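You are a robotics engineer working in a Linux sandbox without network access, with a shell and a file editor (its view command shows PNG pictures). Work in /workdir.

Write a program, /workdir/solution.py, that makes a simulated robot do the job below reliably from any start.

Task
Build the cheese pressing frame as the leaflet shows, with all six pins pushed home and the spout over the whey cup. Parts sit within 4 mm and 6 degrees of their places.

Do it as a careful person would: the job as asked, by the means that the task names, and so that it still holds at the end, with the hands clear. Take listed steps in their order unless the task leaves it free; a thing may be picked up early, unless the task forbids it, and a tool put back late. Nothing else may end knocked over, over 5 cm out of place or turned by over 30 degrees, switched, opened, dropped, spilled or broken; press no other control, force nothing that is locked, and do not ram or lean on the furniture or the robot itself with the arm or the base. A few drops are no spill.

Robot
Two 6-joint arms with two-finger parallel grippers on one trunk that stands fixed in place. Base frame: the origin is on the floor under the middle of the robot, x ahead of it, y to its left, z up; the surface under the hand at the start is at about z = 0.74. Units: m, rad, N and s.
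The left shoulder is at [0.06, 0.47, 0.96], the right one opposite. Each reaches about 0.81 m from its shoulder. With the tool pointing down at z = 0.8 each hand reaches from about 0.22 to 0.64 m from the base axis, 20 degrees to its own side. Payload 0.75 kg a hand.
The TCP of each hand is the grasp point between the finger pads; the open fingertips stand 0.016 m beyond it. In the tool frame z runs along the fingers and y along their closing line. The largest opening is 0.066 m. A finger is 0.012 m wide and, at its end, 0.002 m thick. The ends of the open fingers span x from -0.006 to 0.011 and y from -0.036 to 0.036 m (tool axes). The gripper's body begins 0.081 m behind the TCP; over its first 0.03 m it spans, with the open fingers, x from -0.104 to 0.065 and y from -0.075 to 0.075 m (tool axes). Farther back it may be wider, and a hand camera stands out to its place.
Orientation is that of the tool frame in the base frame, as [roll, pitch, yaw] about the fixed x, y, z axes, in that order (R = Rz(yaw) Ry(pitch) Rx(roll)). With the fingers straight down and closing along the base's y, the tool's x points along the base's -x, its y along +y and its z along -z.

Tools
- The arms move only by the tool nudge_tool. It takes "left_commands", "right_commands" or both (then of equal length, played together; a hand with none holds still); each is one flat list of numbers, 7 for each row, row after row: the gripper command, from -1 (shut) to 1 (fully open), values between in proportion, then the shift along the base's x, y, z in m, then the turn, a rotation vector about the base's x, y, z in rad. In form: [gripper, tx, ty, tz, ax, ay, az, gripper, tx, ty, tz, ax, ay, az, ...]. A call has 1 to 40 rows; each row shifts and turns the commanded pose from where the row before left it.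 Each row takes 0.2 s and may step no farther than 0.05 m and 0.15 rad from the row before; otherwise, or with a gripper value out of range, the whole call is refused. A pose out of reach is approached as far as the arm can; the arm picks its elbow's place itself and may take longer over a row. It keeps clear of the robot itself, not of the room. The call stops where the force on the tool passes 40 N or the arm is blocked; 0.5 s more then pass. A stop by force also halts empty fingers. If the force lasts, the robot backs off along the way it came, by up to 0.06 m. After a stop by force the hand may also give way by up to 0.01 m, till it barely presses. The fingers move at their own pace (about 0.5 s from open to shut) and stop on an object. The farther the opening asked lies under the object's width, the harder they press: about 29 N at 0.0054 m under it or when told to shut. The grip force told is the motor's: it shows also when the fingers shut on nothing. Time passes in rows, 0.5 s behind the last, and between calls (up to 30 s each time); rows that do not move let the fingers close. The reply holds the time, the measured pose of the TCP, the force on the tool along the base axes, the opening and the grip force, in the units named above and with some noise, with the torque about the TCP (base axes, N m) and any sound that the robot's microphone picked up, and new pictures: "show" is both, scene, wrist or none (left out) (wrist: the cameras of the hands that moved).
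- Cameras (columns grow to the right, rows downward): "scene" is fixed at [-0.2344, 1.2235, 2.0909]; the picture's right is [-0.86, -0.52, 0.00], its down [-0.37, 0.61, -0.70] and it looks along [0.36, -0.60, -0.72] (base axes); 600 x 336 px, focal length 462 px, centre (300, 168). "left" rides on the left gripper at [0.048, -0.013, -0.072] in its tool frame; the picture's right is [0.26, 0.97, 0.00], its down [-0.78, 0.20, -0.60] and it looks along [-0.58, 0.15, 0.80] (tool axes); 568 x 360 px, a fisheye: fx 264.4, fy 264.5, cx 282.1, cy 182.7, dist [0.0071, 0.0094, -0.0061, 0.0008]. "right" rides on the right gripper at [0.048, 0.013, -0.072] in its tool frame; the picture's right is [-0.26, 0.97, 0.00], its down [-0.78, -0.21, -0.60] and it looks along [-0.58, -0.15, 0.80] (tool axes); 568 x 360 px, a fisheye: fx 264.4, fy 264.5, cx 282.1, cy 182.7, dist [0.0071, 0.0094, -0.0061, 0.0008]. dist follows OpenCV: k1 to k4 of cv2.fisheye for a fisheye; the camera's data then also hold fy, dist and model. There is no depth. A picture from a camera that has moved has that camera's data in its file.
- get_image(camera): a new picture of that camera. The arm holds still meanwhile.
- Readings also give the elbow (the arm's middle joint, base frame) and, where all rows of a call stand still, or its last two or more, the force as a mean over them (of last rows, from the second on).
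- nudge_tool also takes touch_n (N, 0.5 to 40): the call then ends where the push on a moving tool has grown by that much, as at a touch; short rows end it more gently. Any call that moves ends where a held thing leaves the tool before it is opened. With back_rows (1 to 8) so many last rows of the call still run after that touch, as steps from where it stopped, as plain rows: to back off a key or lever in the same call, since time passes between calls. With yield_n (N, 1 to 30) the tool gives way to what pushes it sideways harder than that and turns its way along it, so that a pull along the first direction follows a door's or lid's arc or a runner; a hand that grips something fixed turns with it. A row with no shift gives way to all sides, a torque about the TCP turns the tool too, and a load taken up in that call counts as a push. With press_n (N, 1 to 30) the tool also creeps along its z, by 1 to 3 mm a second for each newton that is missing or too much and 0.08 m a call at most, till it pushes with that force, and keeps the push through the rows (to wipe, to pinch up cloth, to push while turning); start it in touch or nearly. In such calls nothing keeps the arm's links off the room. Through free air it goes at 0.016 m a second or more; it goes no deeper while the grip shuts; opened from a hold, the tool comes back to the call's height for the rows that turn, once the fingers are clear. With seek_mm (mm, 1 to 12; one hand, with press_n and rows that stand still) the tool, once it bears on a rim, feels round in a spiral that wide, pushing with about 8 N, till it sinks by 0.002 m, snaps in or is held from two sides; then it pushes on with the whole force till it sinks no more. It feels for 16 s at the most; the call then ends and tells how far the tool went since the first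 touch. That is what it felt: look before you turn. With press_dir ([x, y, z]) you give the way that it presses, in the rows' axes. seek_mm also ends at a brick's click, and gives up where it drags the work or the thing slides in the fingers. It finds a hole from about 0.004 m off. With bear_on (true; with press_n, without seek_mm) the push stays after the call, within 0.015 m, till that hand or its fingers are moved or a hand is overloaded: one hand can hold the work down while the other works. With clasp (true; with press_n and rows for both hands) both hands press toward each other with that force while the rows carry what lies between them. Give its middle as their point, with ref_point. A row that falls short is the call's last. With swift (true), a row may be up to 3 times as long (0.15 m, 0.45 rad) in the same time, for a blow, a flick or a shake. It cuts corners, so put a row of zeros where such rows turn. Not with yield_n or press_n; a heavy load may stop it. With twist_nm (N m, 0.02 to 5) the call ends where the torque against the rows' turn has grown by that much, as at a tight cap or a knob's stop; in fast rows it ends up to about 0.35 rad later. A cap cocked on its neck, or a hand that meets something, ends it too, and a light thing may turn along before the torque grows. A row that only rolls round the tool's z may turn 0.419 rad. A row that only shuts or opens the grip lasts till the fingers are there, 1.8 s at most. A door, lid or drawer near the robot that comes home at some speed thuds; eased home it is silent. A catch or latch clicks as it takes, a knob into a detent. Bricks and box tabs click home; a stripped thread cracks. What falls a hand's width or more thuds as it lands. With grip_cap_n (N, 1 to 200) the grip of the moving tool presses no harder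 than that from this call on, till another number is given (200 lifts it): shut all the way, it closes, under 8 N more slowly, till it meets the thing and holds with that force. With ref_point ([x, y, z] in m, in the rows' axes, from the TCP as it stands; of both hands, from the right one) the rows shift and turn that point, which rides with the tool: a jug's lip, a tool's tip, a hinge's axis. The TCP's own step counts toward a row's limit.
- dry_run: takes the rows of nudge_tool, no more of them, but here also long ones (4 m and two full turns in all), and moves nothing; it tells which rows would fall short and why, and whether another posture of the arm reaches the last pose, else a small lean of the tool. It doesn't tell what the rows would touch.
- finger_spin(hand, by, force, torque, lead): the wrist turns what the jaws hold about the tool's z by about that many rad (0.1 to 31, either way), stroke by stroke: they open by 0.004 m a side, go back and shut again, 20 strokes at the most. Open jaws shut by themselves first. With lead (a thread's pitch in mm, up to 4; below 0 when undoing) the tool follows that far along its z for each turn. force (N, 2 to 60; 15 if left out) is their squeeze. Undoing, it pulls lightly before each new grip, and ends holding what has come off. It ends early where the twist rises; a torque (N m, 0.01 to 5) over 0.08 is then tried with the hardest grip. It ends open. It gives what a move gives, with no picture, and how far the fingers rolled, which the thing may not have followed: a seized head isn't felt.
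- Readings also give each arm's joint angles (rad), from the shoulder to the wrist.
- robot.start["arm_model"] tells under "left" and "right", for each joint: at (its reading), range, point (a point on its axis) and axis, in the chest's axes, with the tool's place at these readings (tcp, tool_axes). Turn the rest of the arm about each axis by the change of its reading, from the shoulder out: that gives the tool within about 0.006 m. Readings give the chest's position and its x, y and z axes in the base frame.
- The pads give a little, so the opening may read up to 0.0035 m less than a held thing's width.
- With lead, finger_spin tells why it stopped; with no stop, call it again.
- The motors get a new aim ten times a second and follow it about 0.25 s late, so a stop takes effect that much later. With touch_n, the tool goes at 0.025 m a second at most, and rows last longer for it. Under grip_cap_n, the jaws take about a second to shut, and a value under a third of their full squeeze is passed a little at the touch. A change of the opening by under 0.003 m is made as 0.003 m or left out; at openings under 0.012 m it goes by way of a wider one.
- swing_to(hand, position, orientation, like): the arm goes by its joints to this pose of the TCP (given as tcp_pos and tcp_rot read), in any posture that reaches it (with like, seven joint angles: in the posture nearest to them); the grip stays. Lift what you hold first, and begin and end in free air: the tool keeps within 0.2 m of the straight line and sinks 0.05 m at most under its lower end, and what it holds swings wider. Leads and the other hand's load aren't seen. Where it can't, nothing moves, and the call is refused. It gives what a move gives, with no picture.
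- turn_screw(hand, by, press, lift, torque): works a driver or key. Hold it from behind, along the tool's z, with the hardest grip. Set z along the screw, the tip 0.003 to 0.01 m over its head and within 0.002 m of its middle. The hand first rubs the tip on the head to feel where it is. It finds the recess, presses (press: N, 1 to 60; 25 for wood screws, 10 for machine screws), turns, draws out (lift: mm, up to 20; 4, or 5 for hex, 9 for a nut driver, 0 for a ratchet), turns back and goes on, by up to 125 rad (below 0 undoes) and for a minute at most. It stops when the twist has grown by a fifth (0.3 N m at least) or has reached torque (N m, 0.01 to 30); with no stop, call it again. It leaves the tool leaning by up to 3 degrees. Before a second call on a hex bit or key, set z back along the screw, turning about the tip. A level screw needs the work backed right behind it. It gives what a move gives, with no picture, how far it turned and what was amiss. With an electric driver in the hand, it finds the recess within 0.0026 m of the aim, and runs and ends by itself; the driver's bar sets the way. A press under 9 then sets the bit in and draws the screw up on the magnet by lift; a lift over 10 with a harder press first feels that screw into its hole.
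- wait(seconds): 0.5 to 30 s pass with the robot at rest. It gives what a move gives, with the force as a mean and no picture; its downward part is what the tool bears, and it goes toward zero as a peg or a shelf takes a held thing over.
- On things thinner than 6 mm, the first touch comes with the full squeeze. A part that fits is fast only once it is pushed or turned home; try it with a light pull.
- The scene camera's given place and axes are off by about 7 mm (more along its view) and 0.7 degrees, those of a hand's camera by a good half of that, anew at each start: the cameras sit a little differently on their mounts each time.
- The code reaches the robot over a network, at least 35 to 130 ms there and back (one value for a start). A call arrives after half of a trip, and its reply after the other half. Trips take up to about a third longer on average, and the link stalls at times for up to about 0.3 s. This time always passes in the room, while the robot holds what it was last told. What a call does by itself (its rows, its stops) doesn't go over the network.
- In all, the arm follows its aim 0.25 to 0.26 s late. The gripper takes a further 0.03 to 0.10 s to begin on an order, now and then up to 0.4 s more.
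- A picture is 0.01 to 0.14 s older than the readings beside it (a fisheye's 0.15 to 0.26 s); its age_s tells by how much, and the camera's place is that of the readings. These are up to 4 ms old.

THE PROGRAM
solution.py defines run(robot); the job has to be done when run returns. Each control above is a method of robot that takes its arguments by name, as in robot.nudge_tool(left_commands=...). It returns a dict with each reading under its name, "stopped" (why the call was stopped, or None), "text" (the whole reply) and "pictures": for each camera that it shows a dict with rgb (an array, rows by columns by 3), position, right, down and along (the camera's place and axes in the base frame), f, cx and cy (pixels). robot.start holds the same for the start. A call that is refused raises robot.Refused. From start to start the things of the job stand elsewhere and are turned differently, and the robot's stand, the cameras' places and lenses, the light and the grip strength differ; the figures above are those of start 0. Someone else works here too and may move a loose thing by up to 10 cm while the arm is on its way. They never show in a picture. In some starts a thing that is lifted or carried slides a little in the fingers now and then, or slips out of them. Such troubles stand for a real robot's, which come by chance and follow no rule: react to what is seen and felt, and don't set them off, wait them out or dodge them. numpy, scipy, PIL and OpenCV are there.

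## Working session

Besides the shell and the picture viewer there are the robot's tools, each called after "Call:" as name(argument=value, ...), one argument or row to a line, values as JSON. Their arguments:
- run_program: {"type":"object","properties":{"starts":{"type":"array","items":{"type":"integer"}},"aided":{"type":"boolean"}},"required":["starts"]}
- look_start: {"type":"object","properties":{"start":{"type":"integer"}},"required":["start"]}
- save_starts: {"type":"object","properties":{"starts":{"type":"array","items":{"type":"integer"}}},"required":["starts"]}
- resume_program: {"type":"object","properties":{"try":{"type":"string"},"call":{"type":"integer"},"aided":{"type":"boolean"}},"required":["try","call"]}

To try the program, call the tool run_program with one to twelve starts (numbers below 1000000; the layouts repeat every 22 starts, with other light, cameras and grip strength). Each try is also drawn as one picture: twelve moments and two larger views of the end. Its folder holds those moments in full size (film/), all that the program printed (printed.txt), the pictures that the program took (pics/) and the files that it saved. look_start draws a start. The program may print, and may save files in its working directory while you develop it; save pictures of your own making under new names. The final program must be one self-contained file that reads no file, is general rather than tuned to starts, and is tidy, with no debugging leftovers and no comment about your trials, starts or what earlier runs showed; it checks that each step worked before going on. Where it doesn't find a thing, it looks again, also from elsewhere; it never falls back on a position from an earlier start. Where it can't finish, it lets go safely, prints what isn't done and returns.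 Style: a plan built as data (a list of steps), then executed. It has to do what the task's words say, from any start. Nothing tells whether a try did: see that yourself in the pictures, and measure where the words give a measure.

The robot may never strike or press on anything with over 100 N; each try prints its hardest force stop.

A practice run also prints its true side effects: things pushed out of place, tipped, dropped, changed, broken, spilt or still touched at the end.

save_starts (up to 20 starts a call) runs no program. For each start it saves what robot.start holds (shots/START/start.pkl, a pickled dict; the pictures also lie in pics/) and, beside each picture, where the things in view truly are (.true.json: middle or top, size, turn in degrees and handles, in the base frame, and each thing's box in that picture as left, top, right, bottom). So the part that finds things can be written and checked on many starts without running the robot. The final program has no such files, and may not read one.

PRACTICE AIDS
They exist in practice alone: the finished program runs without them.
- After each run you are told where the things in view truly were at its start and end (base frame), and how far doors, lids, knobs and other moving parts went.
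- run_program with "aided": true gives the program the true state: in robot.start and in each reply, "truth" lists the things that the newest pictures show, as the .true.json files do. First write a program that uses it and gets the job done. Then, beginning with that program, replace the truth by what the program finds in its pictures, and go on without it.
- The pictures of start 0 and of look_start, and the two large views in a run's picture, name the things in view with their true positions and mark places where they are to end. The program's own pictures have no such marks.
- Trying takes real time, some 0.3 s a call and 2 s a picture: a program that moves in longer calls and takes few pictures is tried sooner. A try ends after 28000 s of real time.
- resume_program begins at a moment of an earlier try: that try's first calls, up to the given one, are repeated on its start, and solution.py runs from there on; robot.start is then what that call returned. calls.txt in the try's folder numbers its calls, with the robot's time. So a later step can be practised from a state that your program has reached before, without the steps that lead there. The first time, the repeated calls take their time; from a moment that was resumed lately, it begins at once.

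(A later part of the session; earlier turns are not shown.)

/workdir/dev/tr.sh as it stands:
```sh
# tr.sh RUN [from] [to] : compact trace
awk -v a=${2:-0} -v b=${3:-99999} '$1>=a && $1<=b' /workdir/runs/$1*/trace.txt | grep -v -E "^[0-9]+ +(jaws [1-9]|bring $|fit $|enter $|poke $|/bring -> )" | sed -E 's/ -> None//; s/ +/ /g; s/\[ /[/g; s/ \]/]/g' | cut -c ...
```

```bash
cd /workdir; for r in runs/081_*; do echo "== $r"; cut -c1-420 $r/printed.txt; done; bash dev/tr.sh 081_start92 330 655 | grep -v "glide\|steer\|travel_to\|jaws" | cut -c1-170 | head -150
```

```text
== runs/081_start102
tall post: the left arm cannot reach
dish: the dish is not in its place
calls 1130 pics 271 real 3508 s, in calls 2695 s; shortpost@51 tallpost@84 tallpost@91 tallpost@115 rightsock@148 leftsocke@183 cup@218 dish@246 dish@270 dish@308 mould@340 mould@363 follower@394 guidebar@425 rightbarp@506 leftbarpi@555 leftbarpi@577 plunger@614 lever@644 lever@666 pivotpin@713 pivotpin@736 pivotpin@760 pivotpin@784 plungerpi@826 plungerpi@850 peg@885 largeweig@919 middlingw@961 smallweig@1045 rechec
== runs/081_start112
lever: the lever does not go in
calls 1267 pics 295 real 3974 s, in calls 3669 s; shortpost@68 tallpost@99 rightsock@129 leftsocke@163 leftsocke@185 cup@221 dish@248 dish@271 dish@292 dish@318 mould@353 mould@376 follower@406 follower@430 guidebar@461 rightbarp@520 leftbarpi@552 leftbarpi@575 plunger@610 lever@640 lever@804 lever@813 pivotpin@912 pivotpin@935 pivotpin@955 plungerpi@995 plungerpi@1017 peg@1051 largeweig@1082 largeweig@1100 middlingw
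== runs/081_start126
calls 1041 pics 247 real 3309 s, in calls 2625 s; shortpost@59 tallpost@93 rightsock@125 leftsocke@161 cup@206 dish@232 dish@255 mould@290 mould@313 follower@347 guidebar@376 guidebar@406 rightbarp@466 leftbarpi@500 plunger@549 lever@582 pivotpin@637 pivotpin@660 pivotpin@681 plungerpi@742 plungerpi@765 peg@799 largeweig@828 largeweig@844 largeweig@861 middlingw@900 smallweig@941 recheck@978
== runs/081_start42
calls 1117 pics 261 real 3701 s, in calls 3251 s; shortpost@55 tallpost@86 rightsock@116 leftsocke@177 cup@209 dish@236 mould@269 follower@296 guidebar@328 guidebar@361 rightbarp@442 leftbarpi@494 plunger@548 plunger@570 lever@610 lever@631 pivotpin@687 pivotpin@709 pivotpin@734 pivotpin@757 plungerpi@819 plungerpi@841 peg@874 largeweig@906 middlingw@949 smallweig@990 recheck@1031
== runs/081_start43
calls 1072 pics 249 real 3466 s, in calls 3069 s; shortpost@54 tallpost@86 rightsock@118 leftsocke@152 cup@205 cup@228 dish@257 dish@281 mould@319 mould@342 follower@373 guidebar@406 rightbarp@468 leftbarpi@520 plunger@552 lever@584 lever@608 pivotpin@688 pivotpin@712 pivotpin@733 plungerpi@792 plungerpi@816 peg@851 largeweig@882 middlingw@925 smallweig@965 recheck@1002
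== runs/081_start84
calls 1024 pics 235 real 3292 s, in calls 3006 s; shortpost@48 tallpost@81 rightsock@114 leftsocke@146 cup@202 cup@224 dish@252 dish@277 mould@317 mould@340 follower@369 guidebar@398 rightbarp@460 leftbarpi@544 plunger@578 lever@620 pivotpin@663 pivotpin@687 pivotpin@707 plungerpi@766 peg@799 largeweig@830 middlingw@874 smallweig@919 recheck@958
== runs/081_start85
== runs/081_start88
== runs/081_start91
left socket pin: the pin is not where it was
follower: the follower does not go in
pivot pin: the left arm was stopped: stopped in row 6 (left hand): the held thing left the tool; the commanded pose is now the measured one
calls 1119 pics 264 real 3406 s, in calls 2711 s; shortpost@64 tallpost@93 tallpost@115 rightsock@160 leftsocke@193 leftsocke@199 cup@237 dish@267 dish@290 mould@323 follower@357 follower@394 follower@406 guidebar@438 rightbarp@502 leftbarpi@536 leftbarpi@558 plunger@611 lever@641 lever@665 pivotpin@766 pivotpin@780 pivotpin@818 pivotpin@837 plungerpi@881 peg@915 largeweig@945 middlingw@990 smallweig@1033 recheck@107
== runs/081_start92
guide bar: the guide bar does not go in
guide bar: there is no way to bring the guide bar
guide bar: the left arm was stopped: stopped in row 4 (left hand): the held thing left the tool; the commanded pose is now the measured one
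guide bar: the left arm was stopped: stopped in row 7 (left hand): the held thing left the tool; the commanded pose is now the measured one
calls 1187 pics 282 real 3644 s, in calls 3282 s; shortpost@46 tallpost@78 rightsock@116 leftsocke@160 cup@205 dish@238 mould@271 follower@299 guidebar@330 guidebar@395 guidebar@418 guidebar@452 guidebar@485 rightbarp@653 leftbarpi@703 plunger@737 lever@770 lever@794 pivotpin@851 pivotpin@869 plungerpi@909 peg@961 largeweig@991 middlingw@1033 smallweig@1075 recheck@1116
330 look r 11 dtool [-0.2 0.4 -0.1]
330 review -> True off[-0.1 -0.2 -0.2] rot[0.4 0.8 -0.] h-0.2
330 ==== STEP guide bar call 330
330 gauge 
333 look r 14 dtool [0. 0.3 0.3]
335 look r 13 dtool [0.4 0.7 0.2]
335 gauge 
341 look l 11 dtool [0.4 -0.1 0.1]
343 look l 15 dtool [0.4 0. -0.]
343 next_move guide bar -> move guide bar 1.7 
343 take guide bar left c0.0+1.1 w38 gap58 z[0 -68 -73] x[0 -73 68] at[0 55 15]
346 look l 2 dtool [0.7 -0.3 -0.8]
349 look l 2 dtool [0.1 0.1 -0.5]
355 look l 2 held:True dtool [0.5 0.1 0.4] dheld [0.3 -0. 0.3 -0.6 0.3 -0.9]
358 look l 6 held:True dtool [0.2 1.1 -0.] dheld [-0. -0. 0. -0. -0.1 -0.]
361 look l 9 held:True dtool [0.1 0. 0.1] dheld [-0. -0. -0.1 0. 0.1 -0.]
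363 look l 7 held:True dtool [-0.3 0.3 0.1] dheld [-0. 0. -0. -0. 0. -0.]
365 look l 7 held:True dtool [-0.2 0.5 -0.1] dheld [-0. 0. 0.1 0. -0.1 0.]
369 look l 8 held:True dtool [-0.2 0. -0.5] dheld [-0. 0. 0. 0. -0.1 0.]
369 dip 
374 look l 7 held:True dtool [0.1 -0.1 -0.4] dheld [-5. -0. 3.5 0.1 -7.9 0.]
378 look l 6 held:True dtool [-0.3 0.1 0.6] dheld [-0.2 -0. -0.3 0. 0.1 0.]
380 look l 8 held:True dtool [0. 0.2 0.2] dheld [-0.1 0. -0. -0. 0. -0.]
382 look l 6 held:True dtool [-0.4 0.4 -0.4] dheld [-0.1 -0. 0. 0.1 -0.1 0.1]
386 look l 6 held:True dtool [-0.1 0.2 -0.4] dheld [0. 0. -0. 0. 0. 0.]
386 dip 
392 look l 6 held:True dtool [0.2 0.6 0.2] dheld [-2.7 0. 1.6 -0. -4.4 0.2]
394 /enter !! Setback('the guide bar does not go in')
394 /fit !! Setback('the guide bar does not go in')
394 SETBACK the guide bar does not go in
395 ==== STEP guide bar call 395
395 next_move guide bar -> NO MOVE 
395 flatten 
418 look l 2 dtool [0.3 0.2 0.4]
418 SETBACK there is no way to bring the guide bar
418 ==== STEP guide bar call 418
421 look l 7 NEW guide bar dtool [0. -0.3 0.2]
421 gauge 
423 look l 4 dtool [-0. -0.2 -0.3]
425 look l 11 dtool [0.5 -0.2 0.5]
425 gauge 
428 look r 13 dtool [-0.2 0.3 0.5]
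430 look r 13 dtool [0.3 0.6 0.4]
430 gauge 
435 look l 11 dtool [0.2 -0.7 -0.2]
437 look l 15 dtool [-0. 0.3 0.]
437 next_move guide bar -> move guide bar 1.8 
437 take guide bar left c0.0+1.1 w38 gap58 z[0 -68 -73] x[0 -73 68] at[0 55 15]
441 look l 2 dtool [0.5 0.2 -0.6]
444 look l 2 dtool [-0.2 -0. 0.3]
450 look l 1 held:True dtool [0. 0. 0.2] dheld [-12.8 -0.1 11.4 -0. -3. -0.3]
451 /bring !! Setback('the left arm was stopped: stopped in row 4 (left hand): the held thing left the tool; the commanded pose is now the measured one')
451 /fit !! Setback('the left arm was stopped: stopped in row 4 (left hand): the held thing left the tool; the commanded pose is now the measured one')
451 SETBACK the left arm was stopped: stopped in row 4 (left hand): the held thing left the tool; the commanded pose is now the measured one
452 ==== STEP guide bar call 452
456 look l 7 NEW guide bar dtool [0.2 -0.4 0.1]
456 gauge 
458 look l 4 dtool [0.1 -0.2 0.1]
460 look l 11 dtool [0.4 -0. 0.2]
460 gauge 
463 look r 13 dtool [-0.2 0.1 0.]
465 look r 14 dtool [0.5 0.6 0.1]
465 gauge 
470 look l 11 dtool [0.3 -0.5 -0.1]
472 look l 15 dtool [-0. 0.3 -0.2]
472 next_move guide bar -> move guide bar 1.8 
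472 take guide bar left c0.0+1.1 w38 gap58 z[0 -68 -73] x[0 -73 68] at[0 55 15]
476 look l 2 dtool [0.4 0.2 -0.6]
479 look l 1 dtool [0.1 -0.1 0.1]
484 SETBACK the left arm was stopped: stopped in row 7 (left hand): the held thing left the tool; the commanded pose is now the measured one
485 ==== STEP guide bar call 485
489 look l 8 NEW guide bar dtool [-0.1 -0.4 -0.]
489 gauge 
491 look l 4 dtool [-0. -0.1 -0.]
493 look l 11 dtool [0.3 -0.2 0.1]
493 gauge 
496 look r 13 dtool [-0.3 0.3 0.3]
498 look r 14 dtool [0.4 0.2 0.3]
498 gauge 
503 look l 11 dtool [0.1 -0.3 -0.1]
505 look l 15 dtool [0. 0.4 0.1]
505 next_move guide bar -> move guide bar 1.8 
505 take guide bar left c0.0+1.1 w38 gap58 z[0 -68 -73] x[0 -73 68] at[0 55 15]
509 look l 2 dtool [0.5 0.5 -0.5]
512 look l 1 dtool [-0. -0.1 -0.1]
518 look l 1 held:True dtool [-0.1 -0.1 0.1] dheld [0.3 0.1 0.4 -0.4 0.3 -0.7]
522 look l 6 held:True dtool [0.2 1.2 -0.4] dheld [-0.1 0. 0.1 0. -0. 0.]
525 look l 8 held:True dtool [-0.2 0. 0.2] dheld [0.1 0. -0.1 -0. 0. 0.]
527 look l 7 held:True dtool [0.3 0.1 -0.] dheld [0. 0. -0.1 -0.1 0.1 -0.1]
529 look l 6 held:True dtool [-0.2 0.4 -0.1] dheld [-0.1 0. 0.1 -0. -0.1 0.]
534 look l 8 held:True dtool [-0.1 0.3 -0.2] dheld [0. 0. -0. 0. 0. 0.]
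536 dip 
541 look l 7 held:True dtool [0.1 -0.2 0.2] dheld [-0.2 -0. 0.2 0.1 -0.3 0.1]
545 look l 9 held:True dtool [0.1 0.1 0.2] dheld [0. -0. -0.1 0. 0.1 -0.]
547 look l 7 held:True dtool [0.1 0.1 0.3] dheld [-0. -0. 0. -0. 0. -0.]
549 look l 6 held:True dtool [-0.1 0.6 -0.2] dheld [-0. -0. 0. 0. -0.1 0.]
553 look l 7 held:True dtool [-0.3 -0.4 -0.8] dheld [-0. 0. 0. 0. -0. 0.]
555 dip 
560 look l 8 held:True dtool [-0. 1. 0.6] dheld [-0. -0. -0. 0.1 -0. 0.1]
564 look l 9 held:True dtool [0.2 0.1 0.2] dheld [-0. 0. 0. -0. -0.1 -0.]
566 look l 7 held:True dtool [-0. 0.2 -0.] dheld [-0. 0. -0. -0.1 0. -0.1]
568 look l 6 held:True dtool [-0.3 0.1 -0.] dheld [-0. -0. 0. 0.1 -0. 0.]
574 look l 7 held:True dtool [-0.3 0.1 0.4] dheld [0. 0. -0. -0. 0. -0.]
574 dip 
579 look l 8 held:True dtool [0.5 0.2 -0.1] dheld [-1.9 0. 1.3 0. -3.1 0.1]
583 look l 7 held:True dtool [0. 0.1 0.1] dheld [-0.1 -0. 0. -0. -0.1 -0.]
585 look l 9 held:True dtool [-0.1 0.2 0.3] dheld [-0. 0. -0. -0. 0. -0.1]
587 look l 6 held:True dtool [-0.3 0.3 0.1] dheld [-0.1 0. 0.1 -0.1 -0.1 -0.1]
591 look l 6 held:True dtool [-0.2 0.1 -0.] dheld [0. 0. -0. -0. -0. 0.]
591 dip 
597 look l 6 held:True dtool [0.6 0.8 -0.3] dheld [-5. 0. 2.8 0. -7.2 0.1]
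601 look l 7 held:True dtool [0. -0.1 0.2] dheld [-0.1 -0. -0.3 0. 0.1 -0.1]
603 look l 8 held:True dtool [-0.5 0.2 0.7] dheld [-0. -0. 0.2 0. -0.4 0.]
605 look l 7 held:True dtool [0.1 -0.1 -0.7] dheld [-0. -0. 0.1 0. -0.1 0.1]
610 look l 6 held:True dtool [-0.1 0.2 0.2] dheld [-0. -0. -0. 0. -0. 0.]
610 dip 
614 look l 7 held:True dtool [-0.1 -0.7 0.1] dheld [-0. -0. -0.2 0. 0.4 0.]
618 look l 7 held:True dtool [-0.3 0.2 -0.1] dheld [-0.2 0. 0.1 -0. -0.2 -0.1]
620 look l 8 held:True dtool [-0.2 0.4 -0.3] dheld [-3.9 0. 2.2 -0. -4.9 -0.1]
622 look l 8 held:True dtool [-0.1 -0.3 0.1] dheld [-0.2 0.1 -0. -0.1 -0.3 -0.]
627 look l 8 held:True dtool [-0. -0.1 -0.1] dheld [-0. -0. -0. 0. -0. 0.]
627 dip 
632 look l 7 held:True dtool [-0. 0.1 0.2] dheld [-0. -0.1 -0.2 0.2 -0.1 0.3]
633 push 0.4N err[-1.1 -0. -1.8 0.1 0.1 0.]
633 slide 60.0m -> 58.3m 
635 look l 6 held:True dtool [0.8 -1. 0.2] dheld [0.1 -0. -0.1 0. 0.4 0.1]
639 look l 6 held:True dtool [-0.3 -0.4 0.1] dheld [-0. -0. -0. 0.1 0.1 0.1]
639 dip 
643 look l 5 -tall post held:True dtool [-0.1 0.4 0.3] dheld [-0. -0. -0. 0.1 0.1 0.]
644 push 0.4N err[-0.8 1. -2.4 -0.2 0.1 -0.1]
645 push 1.5N err[-0.2 0.8 1.6 -0.5 -0.1 -0.2]
646 push 2.8N err[0.6 0.1 0. -0.4 0. -0.1]
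647 push 5.5N err[0.6 0. 0.4 -0.6 -0. -0.]
648 push 7.0N err[0.6 0.2 -0.1 -0.6 -0.1 -0.1]
648 slide -1.0m -> 1.8m 
650 look l 6 -tall post held:True dtool [-0.2 0.3 -0.] dheld [0. 0.1 -0.2 -0.1 0.8 -0.]
653 look l 12 dtool [-0.1 0.1 -0.1]
653 review -> True off[-0.4 0.5 0.5] rot[-0.7 0.2 0.1] h0.5
653 ==== STEP right bar pin call 653
653 next_move pin -> move pin 0.5 
653 take pin right c0.1+0.1 w16 gap36 z[37 0 -93] x[-93 0 -37] at[-14 0 12]
```

View /workdir/runs/081_start92/film.png

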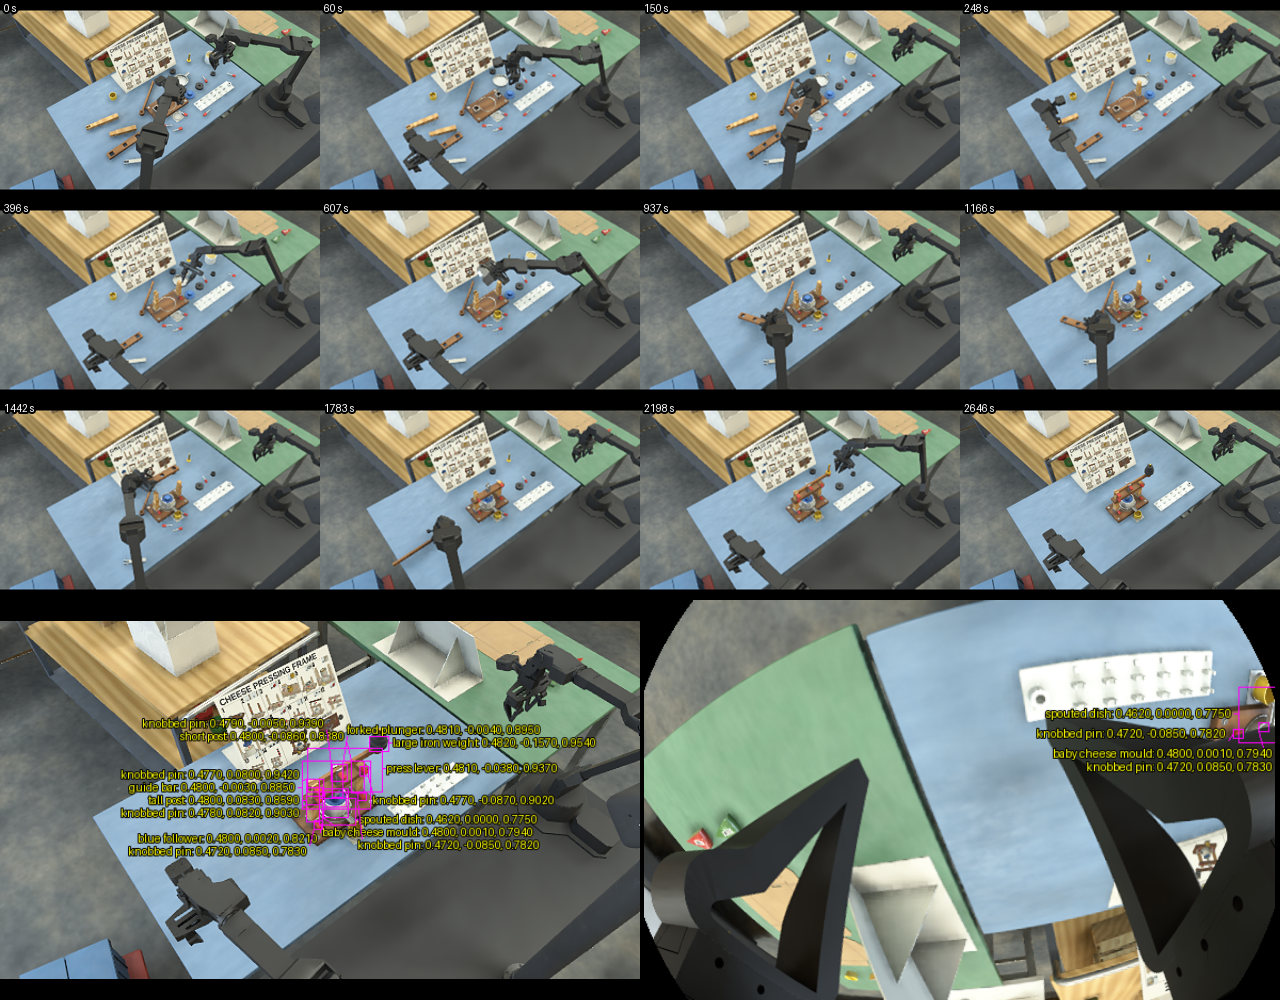

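Call:
run_program(
  starts=[220,217,209,212,215,203,214,199,205,207],
)

```text
start 220: the program ran to its end; ended at 620 s after 276 calls; force stops 0; side effects: none; picture: runs/082_start220/film.png
truly, at the start (base frame, m): tall post middle [0.635, 0.468, 0.753], turned 73.0 degrees; short post middle [0.543, 0.527, 0.753], turned 86.0 degrees; spouted dish middle [0.581, -0.124, 0.754], turned -11.0 degrees; baby cheese mould middle [0.631, -0.345, 0.77], turned -77.0 degrees; blue follower middle [0.457, -0.01, 0.755], turned -85.0 degrees; guide bar middle [0.437, 0.454, 0.749], turned -80.0 degrees; forked plunger middle [0.335, 0.548, 0.75], turned -122.0 degrees; press lever middle [0.61, 0.177, 0.751], turned -105.0 degrees; weight peg middle [0.397, -0.353, 0.78], turned 82.0 degrees; knobbed pin middle [0.287, 0.0, 0.755], turned -89.0 degrees; knobbed pin middle [0.329, 0.238, 0.748], turned 38.0 degrees; knobbed pin middle [0.399, -0.244, 0.748], turned -2.0 degrees; knobbed pin middle [0.447, -0.211, 0.748], turned -70.0 degrees; knobbed pin middle [0.429, -0.284, 0.748], turned -7.0 degrees; knobbed pin middle [0.481, -0.338, 0.748], turned 39.0 degrees; large iron weight middle [0.443, -0.126, 0.748], turned 128.0 degrees
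truly, at the end (base frame, m): tall post middle [0.48, 0.235, 0.857], turned 90.0 degrees; short post middle [0.48, 0.065, 0.837], turned 90.0 degrees; spouted dish middle [0.574, -0.024, 0.755], turned 115.0 degrees; baby cheese mould middle [0.631, -0.345, 0.77], turned -77.0 degrees; blue follower middle [0.457, -0.01, 0.755], turned -85.0 degrees; guide bar middle [0.437, 0.454, 0.749], turned -80.0 degrees; forked plunger middle [0.335, 0.548, 0.75], turned -122.0 degrees; press lever middle [0.61, 0.177, 0.751], turned -105.0 degrees; weight peg middle [0.397, -0.353, 0.78], turned 82.0 degrees; knobbed pin middle [0.287, 0.0, 0.755], turned -89.0 degrees; knobbed pin middle [0.472, 0.235, 0.782], turned -92.0 degrees; knobbed pin middle [0.399, -0.244, 0.748], turned -2.0 degrees; knobbed pin middle [0.472, 0.066, 0.782], turned -90.0 degrees; knobbed pin middle [0.429, -0.284, 0.748], turned -7.0 degrees; knobbed pin middle [0.481, -0.338, 0.748], turned 39.0 degrees; large iron weight middle [0.443, -0.126, 0.748], turned 128.0 degrees
cup: the cup is not where it was
dish: there is no way to bring the dish
dish: there is no way to bring the dish
dish: there is no way to bring the dish
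dish: there is no way to bring the dish
dish: there is no way to bring the dish
dish: there is no way to bring the dish
dish: there is no way to bring the dish
dish: there is no way to bring the dish
dish: there is no way to bring the dish
dish: there is no way to bring the dish
dish: there is no way to bring the dish
dish: there is no way to bring the dish
dish: there is no way to bring the dish
dish: there is no way to bring the dish
dish: there is no way to bring the dish
dish: there is no way to bring the dish
dish: there is no way to bring the dish
dish: there is no way to bring the dish
dish: there is no way to bring the dish
dish: there is no way to bring the dish
dish: there is no way to bring the dish
dish: there is no way to bring the dish
Stopped: the dish could not be fitted. Not done: dish, mould, follower, guide bar, right bar pin, left bar pin, plunger, lever, pivot pin, plunger pin, peg, large weight, middling weight, small weight.

start 217: the program ran to its end; ended at 2246 s after 1240 calls; force stops 0; side effects: none; picture: runs/082_start217/film.png
truly, at the start (base frame, m): tall post middle [0.608, 0.518, 0.753], turned 61.0 degrees; short post middle [0.51, 0.482, 0.753], turned 90.0 degrees; spouted dish middle [0.577, -0.003, 0.754], turned 14.0 degrees; baby cheese mould middle [0.545, -0.238, 0.77], turned -89.0 degrees; blue follower middle [0.433, -0.03, 0.755], turned 73.0 degrees; guide bar middle [0.435, 0.601, 0.749], turned 75.0 degrees; forked plunger middle [0.329, 0.531, 0.75], turned -106.0 degrees; press lever middle [0.582, 0.234, 0.751], turned 99.0 degrees; weight peg middle [0.256, -0.317, 0.78], turned 154.0 degrees; knobbed pin middle [0.426, -0.246, 0.748], turned 8.0 degrees; knobbed pin middle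 [0.296, 0.059, 0.748], turned 103.0 degrees; knobbed pin middle [0.289, 0.173, 0.748], turned -28.0 degrees; knobbed pin middle [0.361, -0.314, 0.748], turned 13.0 degrees; knobbed pin middle [0.22, -0.22, 0.748], turned 48.0 degrees; knobbed pin middle [0.38, -0.14, 0.748], turned 52.0 degrees; large iron weight middle [0.416, -0.121, 0.748], turned -85.0 degrees
truly, at the end (base frame, m): tall post middle [0.431, 0.233, 0.859], turned 90.0 degrees; short post middle [0.43, 0.064, 0.838], turned 90.0 degrees; spouted dish middle [0.413, 0.15, 0.775], turned -90.0 degrees; baby cheese mould middle [0.431, 0.15, 0.794], turned 138.0 degrees; blue follower middle [0.433, 0.15, 0.821], turned 67.0 degrees; guide bar middle [0.431, 0.148, 0.885], turned 90.0 degrees; forked plunger middle [0.431, 0.148, 0.895], turned 90.0 degrees; press lever middle [0.431, 0.112, 0.937], turned -90.0 degrees; weight peg middle [0.431, -0.007, 0.968], turned 41.0 degrees; knobbed pin middle [0.422, 0.065, 0.782], turned -89.0 degrees; knobbed pin middle [0.428, 0.232, 0.903], turned -90.0 degrees; knobbed pin middle [0.422, 0.235, 0.783], turned -90.0 degrees; knobbed pin middle [0.427, 0.063, 0.902], turned -90.0 degrees; knobbed pin middle [0.428, 0.23, 0.942], turned 90.0 degrees; large iron weight middle [0.431, -0.006, 0.954], turned -154.0 degrees; small iron weight middle [0.431, -0.008, 0.986], turned -74.0 degrees
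mould: the left arm was stopped: stopped in row 8 (left hand): the held thing left the tool; the commanded pose is now the measured one
mould: the left arm was stopped: stopped in row 6 (left hand): the held thing left the tool; the commanded pose is now the measured one
lever: the lever is not in its place

start 209: the program ran to its end; ended at 1976 s after 1020 calls; force stops 0; side effects: none; picture: runs/082_start209/film.png
truly, at the start (base frame, m): tall post middle [0.583, 0.374, 0.753], turned 78.0 degrees; short post middle [0.522, 0.37, 0.753], turned 90.0 degrees; spouted dish middle [0.561, -0.198, 0.754], turned 6.0 degrees; baby cheese mould middle [0.681, -0.28, 0.77], turned 107.0 degrees; blue follower middle [0.376, -0.14, 0.755], turned -164.0 degrees; guide bar middle [0.451, 0.372, 0.749], turned -88.0 degrees; forked plunger middle [0.315, 0.296, 0.75], turned -127.0 degrees; press lever middle [0.557, 0.125, 0.751], turned -67.0 degrees; weight peg middle [0.447, -0.447, 0.78], turned -175.0 degrees; knobbed pin middle [0.424, 0.178, 0.748], turned -96.0 degrees; knobbed pin middle [0.274, 0.023, 0.748], turned -134.0 degrees; knobbed pin middle [0.343, -0.018, 0.748], turned -149.0 degrees; knobbed pin middle [0.26, -0.405, 0.75], turned 32.0 degrees; knobbed pin middle [0.267, -0.343, 0.756], turned -104.0 degrees; knobbed pin middle [0.388, -0.362, 0.748], turned -123.0 degrees; large iron weight middle [0.497, -0.328, 0.748], turned -112.0 degrees
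truly, at the end (base frame, m): tall post middle [0.43, 0.133, 0.859], turned 90.0 degrees; short post middle [0.43, -0.036, 0.838], turned 90.0 degrees; spouted dish middle [0.413, 0.05, 0.775], turned -91.0 degrees; baby cheese mould middle [0.432, 0.049, 0.794], turned 82.0 degrees; blue follower middle [0.432, 0.049, 0.821], turned -114.0 degrees; guide bar middle [0.43, 0.049, 0.885], turned -90.0 degrees; forked plunger middle [0.431, 0.049, 0.895], turned 90.0 degrees; press lever middle [0.431, 0.013, 0.937], turned -90.0 degrees; weight peg middle [0.431, -0.106, 0.967], turned -166.0 degrees; knobbed pin middle [0.427, 0.132, 0.942], turned -89.0 degrees; knobbed pin middle [0.427, -0.037, 0.902], turned -89.0 degrees; knobbed pin middle [0.428, 0.132, 0.903], turned -90.0 degrees; knobbed pin middle [0.422, -0.035, 0.782], turned -91.0 degrees; knobbed pin middle [0.429, 0.047, 0.939], turned -89.0 degrees; knobbed pin middle [0.422, 0.135, 0.783], turned -90.0 degrees; large iron weight middle [0.43, -0.106, 0.954], turned 159.0 degrees
dish: the jaws have not caught the dish
dish: the dish is not where it was

start 212: the program ran to its end; ended at 2186 s after 1125 calls; force stops 0; side effects: none; picture: runs/082_start212/film.png
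truly, at the start (base frame, m): tall post middle [0.647, 0.479, 0.753], turned 97.0 degrees; short post middle [0.54, 0.475, 0.753], turned 111.0 degrees; spouted dish middle [0.514, -0.047, 0.754], turned 6.0 degrees; baby cheese mould middle [0.53, -0.276, 0.77], turned -94.0 degrees; blue follower middle [0.361, -0.017, 0.755], turned 95.0 degrees; guide bar middle [0.447, 0.411, 0.749], turned -85.0 degrees; forked plunger middle [0.309, 0.416, 0.75], turned -58.0 degrees; press lever middle [0.528, 0.206, 0.751], turned 92.0 degrees; weight peg middle [0.45, -0.292, 0.78], turned -61.0 degrees; knobbed pin middle [0.237, 0.134, 0.748], turned 16.0 degrees; knobbed pin middle [0.37, -0.207, 0.748], turned 143.0 degrees; knobbed pin middle [0.264, -0.314, 0.748], turned 104.0 degrees; knobbed pin middle [0.63, -0.167, 0.748], turned -150.0 degrees; knobbed pin middle [0.296, -0.099, 0.75], turned 68.0 degrees; knobbed pin middle [0.384, -0.293, 0.748], turned 119.0 degrees; large iron weight middle [0.627, -0.254, 0.748], turned -45.0 degrees
truly, at the end (base frame, m): tall post middle [0.43, 0.233, 0.859], turned 90.0 degrees; short post middle [0.43, 0.064, 0.838], turned 90.0 degrees; spouted dish middle [0.412, 0.149, 0.775], turned -90.0 degrees; baby cheese mould middle [0.431, 0.149, 0.794], turned 164.0 degrees; blue follower middle [0.432, 0.148, 0.821], turned -174.0 degrees; guide bar middle [0.43, 0.147, 0.885], turned -90.0 degrees; forked plunger middle [0.43, 0.147, 0.895], turned 90.0 degrees; press lever middle [0.429, 0.112, 0.937], turned -91.0 degrees; weight peg middle [0.427, -0.006, 0.968], turned -62.0 degrees; knobbed pin middle [0.422, 0.235, 0.783], turned -90.0 degrees; knobbed pin middle [0.427, 0.064, 0.902], turned -90.0 degrees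; knobbed pin middle [0.428, 0.23, 0.942], turned -90.0 degrees; knobbed pin middle [0.428, 0.146, 0.939], turned -94.0 degrees; knobbed pin middle [0.422, 0.065, 0.782], turned -88.0 degrees; knobbed pin middle [0.427, 0.232, 0.903], turned -90.0 degrees; large iron weight middle [0.428, -0.006, 0.954], turned 14.0 degrees
tall post: the left arm cannot reach
dish: the dish is not where it was

start 215: the program ran to its end; ended at 2291 s after 1186 calls; force stops 0; side effects: none; picture: runs/082_start215/film.png
truly, at the start (base frame, m): tall post middle [0.545, 0.342, 0.753], turned 73.0 degrees; short post middle [0.456, 0.376, 0.753], turned 84.0 degrees; spouted dish middle [0.463, -0.198, 0.754], turned 3.0 degrees; baby cheese mould middle [0.454, -0.37, 0.77], turned -165.0 degrees; blue follower middle [0.342, -0.133, 0.755], turned -93.0 degrees; guide bar middle [0.366, 0.364, 0.749], turned -94.0 degrees; forked plunger middle [0.281, 0.439, 0.75], turned -72.0 degrees; press lever middle [0.525, 0.077, 0.751], turned -88.0 degrees; weight peg middle [0.296, -0.432, 0.78], turned 109.0 degrees; knobbed pin middle [0.414, 0.184, 0.758], turned 161.0 degrees; knobbed pin middle [0.247, 0.046, 0.752], turned -103.0 degrees; knobbed pin middle [0.322, -0.215, 0.748], turned -62.0 degrees; knobbed pin middle [0.563, -0.37, 0.755], turned 5.0 degrees; knobbed pin middle [0.322, -0.277, 0.748], turned 86.0 degrees; knobbed pin middle [0.224, -0.405, 0.748], turned 90.0 degrees; large iron weight middle [0.365, -0.23, 0.748], turned -90.0 degrees
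truly, at the end (base frame, m): tall post middle [0.38, 0.133, 0.859], turned 90.0 degrees; short post middle [0.38, -0.036, 0.838], turned 90.0 degrees; spouted dish middle [0.361, 0.05, 0.775], turned -90.0 degrees; baby cheese mould middle [0.379, 0.051, 0.794], turned 84.0 degrees; blue follower middle [0.379, 0.052, 0.821], turned 161.0 degrees; guide bar middle [0.381, 0.047, 0.885], turned 90.0 degrees; forked plunger middle [0.381, 0.047, 0.895], turned 90.0 degrees; press lever middle [0.381, 0.012, 0.937], turned -90.0 degrees; weight peg middle [0.381, -0.107, 0.968], turned 33.0 degrees; knobbed pin middle [0.371, 0.135, 0.783], turned -89.0 degrees; knobbed pin middle [0.378, -0.036, 0.902], turned -90.0 degrees; knobbed pin middle [0.378, 0.131, 0.942], turned -89.0 degrees; knobbed pin middle [0.372, -0.035, 0.782], turned -87.0 degrees; knobbed pin middle [0.378, 0.133, 0.903], turned -90.0 degrees; knobbed pin middle [0.379, 0.045, 0.939], turned -89.0 degrees; large iron weight middle [0.381, -0.107, 0.954], turned -122.0 degrees
short post: the short post is not where it was
plunger pin: the pin does not go in
left socket pin, when checked again: no fingertip can get at the pin

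start 203: the program ran to its end; ended at 2242 s after 1163 calls; force stops 0; side effects: none; picture: runs/082_start203/film.png
truly, at the start (base frame, m): tall post middle [0.63, 0.537, 0.753], turned 102.0 degrees; short post middle [0.547, 0.559, 0.753], turned 106.0 degrees; spouted dish middle [0.552, -0.023, 0.754], turned -25.0 degrees; baby cheese mould middle [0.619, -0.249, 0.77], turned 156.0 degrees; blue follower middle [0.423, 0.012, 0.755], turned -84.0 degrees; guide bar middle [0.425, 0.436, 0.749], turned -84.0 degrees; forked plunger middle [0.372, 0.623, 0.75], turned -91.0 degrees; press lever middle [0.511, 0.214, 0.751], turned -86.0 degrees; weight peg middle [0.238, -0.196, 0.78], turned -122.0 degrees; knobbed pin middle [0.265, 0.123, 0.748], turned 52.0 degrees; knobbed pin middle [0.409, -0.264, 0.748], turned -124.0 degrees; knobbed pin middle [0.316, -0.311, 0.748], turned -45.0 degrees; knobbed pin middle [0.357, 0.108, 0.748], turned -176.0 degrees; knobbed pin middle [0.502, -0.263, 0.748], turned -162.0 degrees; knobbed pin middle [0.384, -0.087, 0.748], turned -130.0 degrees; large iron weight middle [0.424, -0.072, 0.748], turned -85.0 degrees
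truly, at the end (base frame, m): tall post middle [0.431, 0.283, 0.859], turned 90.0 degrees; short post middle [0.43, 0.114, 0.838], turned 90.0 degrees; spouted dish middle [0.412, 0.201, 0.775], turned -92.0 degrees; baby cheese mould middle [0.429, 0.201, 0.794], turned 15.0 degrees; blue follower middle [0.43, 0.202, 0.821], turned -31.0 degrees; guide bar middle [0.431, 0.198, 0.885], turned 90.0 degrees; forked plunger middle [0.431, 0.198, 0.895], turned 90.0 degrees; press lever middle [0.432, 0.163, 0.937], turned -90.0 degrees; weight peg middle [0.432, 0.045, 0.968], turned 177.0 degrees; knobbed pin middle [0.421, 0.285, 0.783], turned -88.0 degrees; knobbed pin middle [0.427, 0.114, 0.902], turned -90.0 degrees; knobbed pin middle [0.428, 0.28, 0.942], turned -89.0 degrees; knobbed pin middle [0.43, 0.196, 0.939], turned -88.0 degrees; knobbed pin middle [0.428, 0.282, 0.903], turned -89.0 degrees; knobbed pin middle [0.422, 0.115, 0.782], turned -90.0 degrees; large iron weight middle [0.432, 0.046, 0.954], turned -101.0 degrees
dish: the jaws have not caught the dish

start 214: the program ran to its end; ended at 2005 s after 1114 calls; force stops 0; side effects: none; picture: runs/082_start214/film.png
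truly, at the start (base frame, m): tall post middle [0.621, 0.54, 0.753], turned 80.0 degrees; short post middle [0.506, 0.423, 0.753], turned 66.0 degrees; spouted dish middle [0.575, -0.033, 0.754], turned 0.0 degrees; baby cheese mould middle [0.677, -0.286, 0.77], turned 79.0 degrees; blue follower middle [0.294, 0.148, 0.755], turned 179.0 degrees; guide bar middle [0.663, 0.286, 0.749], turned 92.0 degrees; forked plunger middle [0.29, 0.566, 0.75], turned -109.0 degrees; press lever middle [0.594, 0.201, 0.751], turned -85.0 degrees; weight peg middle [0.462, -0.214, 0.78], turned -88.0 degrees; knobbed pin middle [0.294, 0.232, 0.748], turned 21.0 degrees; knobbed pin middle [0.313, 0.3, 0.748], turned -120.0 degrees; knobbed pin middle [0.464, -0.032, 0.748], turned -157.0 degrees; knobbed pin middle [0.338, -0.285, 0.748], turned 124.0 degrees; knobbed pin middle [0.473, -0.276, 0.748], turned 71.0 degrees; knobbed pin middle [0.606, -0.212, 0.748], turned -75.0 degrees; large iron weight middle [0.683, -0.105, 0.748], turned 3.0 degrees
truly, at the end (base frame, m): tall post middle [0.48, 0.282, 0.859], turned 90.0 degrees; short post middle [0.48, 0.114, 0.838], turned 90.0 degrees; spouted dish middle [0.463, 0.201, 0.775], turned -90.0 degrees; baby cheese mould middle [0.482, 0.2, 0.794], turned 142.0 degrees; blue follower middle [0.482, 0.2, 0.821], turned 119.0 degrees; guide bar middle [0.481, 0.197, 0.885], turned 90.0 degrees; forked plunger middle [0.481, 0.197, 0.895], turned 90.0 degrees; press lever middle [0.482, 0.162, 0.937], turned -89.0 degrees; weight peg middle [0.482, 0.043, 0.967], turned -128.0 degrees; knobbed pin middle [0.472, 0.285, 0.783], turned -92.0 degrees; knobbed pin middle [0.478, 0.282, 0.903], turned -89.0 degrees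; knobbed pin middle [0.478, 0.113, 0.902], turned -92.0 degrees; knobbed pin middle [0.478, 0.279, 0.943], turned -89.0 degrees; knobbed pin middle [0.472, 0.115, 0.782], turned -88.0 degrees; knobbed pin middle [0.479, 0.195, 0.939], turned -89.0 degrees; large iron weight middle [0.482, 0.043, 0.954], turned -14.0 degrees

start 199: the program ran to its end; ended at 2260 s after 1202 calls; force stops 0; side effects: none; picture: runs/082_start199/film.png
truly, at the start (base frame, m): tall post middle [0.704, 0.388, 0.753], turned 70.0 degrees; short post middle [0.56, 0.424, 0.753], turned 92.0 degrees; spouted dish middle [0.646, -0.185, 0.754], turned 2.0 degrees; baby cheese mould middle [0.778, -0.27, 0.77], turned 171.0 degrees; blue follower middle [0.429, 0.159, 0.755], turned -9.0 degrees; guide bar middle [0.5, 0.421, 0.749], turned -95.0 degrees; forked plunger middle [0.437, 0.38, 0.75], turned -98.0 degrees; press lever middle [0.627, 0.161, 0.751], turned 146.0 degrees; weight peg middle [0.349, -0.424, 0.78], turned -137.0 degrees; knobbed pin middle [0.558, -0.145, 0.748], turned 11.0 degrees; knobbed pin middle [0.353, -0.29, 0.748], turned -180.0 degrees; knobbed pin middle [0.355, -0.009, 0.748], turned -62.0 degrees; knobbed pin middle [0.557, -0.426, 0.748], turned -148.0 degrees; knobbed pin middle [0.502, -0.287, 0.748], turned 169.0 degrees; knobbed pin middle [0.616, -0.423, 0.748], turned -164.0 degrees; large iron weight middle [0.531, -0.234, 0.748], turned -76.0 degrees
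truly, at the end (base frame, m): tall post middle [0.53, 0.133, 0.859], turned 90.0 degrees; short post middle [0.53, -0.036, 0.838], turned 89.0 degrees; spouted dish middle [0.511, 0.051, 0.775], turned -90.0 degrees; baby cheese mould middle [0.528, 0.051, 0.794], turned -12.0 degrees; blue follower middle [0.529, 0.052, 0.821], turned -26.0 degrees; guide bar middle [0.53, 0.047, 0.885], turned -90.0 degrees; forked plunger middle [0.531, 0.047, 0.895], turned 90.0 degrees; press lever middle [0.53, 0.013, 0.937], turned -90.0 degrees; weight peg middle [0.53, -0.106, 0.968], turned 155.0 degrees; knobbed pin middle [0.527, 0.132, 0.903], turned -90.0 degrees; knobbed pin middle [0.529, 0.045, 0.939], turned -87.0 degrees; knobbed pin middle [0.521, 0.135, 0.783], turned -90.0 degrees; knobbed pin middle [0.528, -0.036, 0.902], turned -91.0 degrees; knobbed pin middle [0.528, 0.131, 0.942], turned 90.0 degrees; knobbed pin middle [0.522, -0.035, 0.782], turned -89.0 degrees; large iron weight middle [0.53, -0.106, 0.954], turned -129.0 degrees
lever: the lever is not where it was
pivot pin: the right arm was stopped: stopped in row 5 (right hand): the held thing left the tool; the commanded pose is now the measured one
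pivot pin: the right arm was stopped: stopped in row 7 (right hand): the held thing left the tool; the commanded pose is now the measured one
peg: the peg is not in its place

start 205: the program ran to its end; ended at 1964 s after 1046 calls; force stops 0; side effects: none; picture: runs/082_start205/film.png
truly, at the start (base frame, m): tall post middle [0.615, 0.464, 0.753], turned 76.0 degrees; short post middle [0.433, 0.48, 0.753], turned 113.0 degrees; spouted dish middle [0.523, -0.062, 0.754], turned -7.0 degrees; baby cheese mould middle [0.684, -0.201, 0.77], turned 51.0 degrees; blue follower middle [0.403, -0.007, 0.755], turned -99.0 degrees; guide bar middle [0.241, 0.379, 0.749], turned -91.0 degrees; forked plunger middle [0.337, 0.401, 0.75], turned -73.0 degrees; press lever middle [0.522, 0.196, 0.751], turned -87.0 degrees; weight peg middle [0.482, -0.217, 0.78], turned -106.0 degrees; knobbed pin middle [0.272, 0.192, 0.748], turned 3.0 degrees; knobbed pin middle [0.394, -0.182, 0.748], turned -98.0 degrees; knobbed pin middle [0.278, -0.342, 0.748], turned -127.0 degrees; knobbed pin middle [0.502, -0.294, 0.748], turned -12.0 degrees; knobbed pin middle [0.315, 0.078, 0.748], turned 105.0 degrees; knobbed pin middle [0.436, -0.407, 0.748], turned -119.0 degrees; large iron weight middle [0.394, -0.133, 0.748], turned -72.0 degrees
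truly, at the end (base frame, m): tall post middle [0.431, 0.232, 0.859], turned 90.0 degrees; short post middle [0.43, 0.064, 0.838], turned 90.0 degrees; spouted dish middle [0.413, 0.15, 0.775], turned -89.0 degrees; baby cheese mould middle [0.431, 0.15, 0.794], turned 73.0 degrees; blue follower middle [0.432, 0.15, 0.821], turned -51.0 degrees; guide bar middle [0.43, 0.148, 0.885], turned 90.0 degrees; forked plunger middle [0.431, 0.147, 0.895], turned 90.0 degrees; press lever middle [0.43, 0.111, 0.937], turned -90.0 degrees; weight peg middle [0.43, -0.008, 0.968], turned -108.0 degrees; knobbed pin middle [0.421, 0.065, 0.782], turned -89.0 degrees; knobbed pin middle [0.428, 0.23, 0.942], turned -90.0 degrees; knobbed pin middle [0.428, 0.231, 0.903], turned -88.0 degrees; knobbed pin middle [0.428, 0.064, 0.902], turned -90.0 degrees; knobbed pin middle [0.422, 0.234, 0.783], turned -88.0 degrees; knobbed pin middle [0.429, 0.145, 0.939], turned -97.0 degrees; large iron weight middle [0.43, -0.008, 0.954], turned -157.0 degrees

start 207: the program ran to its end; ended at 4792 s after 2060 calls; force stops 0; side effects: none; picture: runs/082_start207/film.png
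truly, at the start (base frame, m): tall post middle [0.609, 0.481, 0.753], turned 91.0 degrees; short post middle [0.505, 0.423, 0.753], turned 55.0 degrees; spouted dish middle [0.554, 0.1, 0.754], turned 152.0 degrees; baby cheese mould middle [0.635, -0.192, 0.77], turned 103.0 degrees; blue follower middle [0.411, 0.043, 0.755], turned 24.0 degrees; guide bar middle [0.405, 0.633, 0.749], turned 101.0 degrees; forked plunger middle [0.308, 0.62, 0.75], turned -109.0 degrees; press lever middle [0.264, 0.252, 0.751], turned -82.0 degrees; weight peg middle [0.385, -0.31, 0.78], turned 160.0 degrees; knobbed pin middle [0.522, 0.232, 0.748], turned -29.0 degrees; knobbed pin middle [0.379, -0.24, 0.748], turned 148.0 degrees; knobbed pin middle [0.21, 0.012, 0.748], turned -135.0 degrees; knobbed pin middle [0.399, -0.122, 0.748], turned 122.0 degrees; knobbed pin middle [0.301, -0.104, 0.756], turned -22.0 degrees; knobbed pin middle [0.462, -0.15, 0.748], turned 3.0 degrees; large iron weight middle [0.302, -0.327, 0.748], turned -53.0 degrees
truly, at the end (base frame, m): short post middle [0.43, 0.114, 0.837], turned 90.0 degrees; spouted dish middle [0.413, 0.199, 0.775], turned -91.0 degrees; baby cheese mould middle [0.432, 0.199, 0.794], turned -68.0 degrees; blue follower middle [0.432, 0.199, 0.821], turned 73.0 degrees; guide bar middle [0.43, 0.2, 0.884], turned 90.0 degrees; press lever middle [0.61, 0.222, 0.751], turned -75.0 degrees; weight peg middle [0.385, -0.31, 0.78], turned 160.0 degrees; knobbed pin middle [0.418, 0.114, 0.901], turned -89.0 degrees; knobbed pin middle [0.417, 0.285, 0.781], turned -90.0 degrees; knobbed pin middle [0.342, 0.726, 0.748], turned 64.0 degrees; large iron weight middle [0.302, -0.327, 0.748], turned -53.0 degrees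; small iron weight middle [0.487, -0.043, 0.748], turned -3.0 degrees; whey cup middle [0.332, 0.2, 0.759], turned -75.0 degrees; nettle wedge middle [0.385, -0.833, 0.752], turned 95.0 degrees
dish: the jaws have not caught the dish
pivot pin: the pin does not go in
pivot pin: the left arm was stopped: stopped in row 4 (left hand): the held thing left the tool; the commanded pose is now the measured one
pivot pin: the left arm was held up
pivot pin: the lever does not line up with the post
pivot pin: the jaws have not caught the lever
pivot pin: the jaws have not caught the lever
pivot pin: the jaws have not caught the lever
pivot pin: the jaws have not caught the lever
pivot pin: the jaws have not caught the lever
pivot pin: the jaws have not caught the lever
pivot pin: the jaws have not caught the lever
pivot pin: the jaws have not caught the lever
pivot pin: the jaws have not caught the lever
pivot pin: the jaws have not caught the lever
pivot pin: the jaws have not caught the lever
pivot pin: the jaws have not caught the lever
pivot pin: the jaws have not caught the lever
pivot pin: the jaws have not caught the lever
pivot pin: the jaws have not caught the lever
pivot pin: the jaws have not caught the lever
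Stopped: the pivot pin could not be fitted. Not done: pivot pin, plunger pin, peg, large weight, middling weight, small weight.
```

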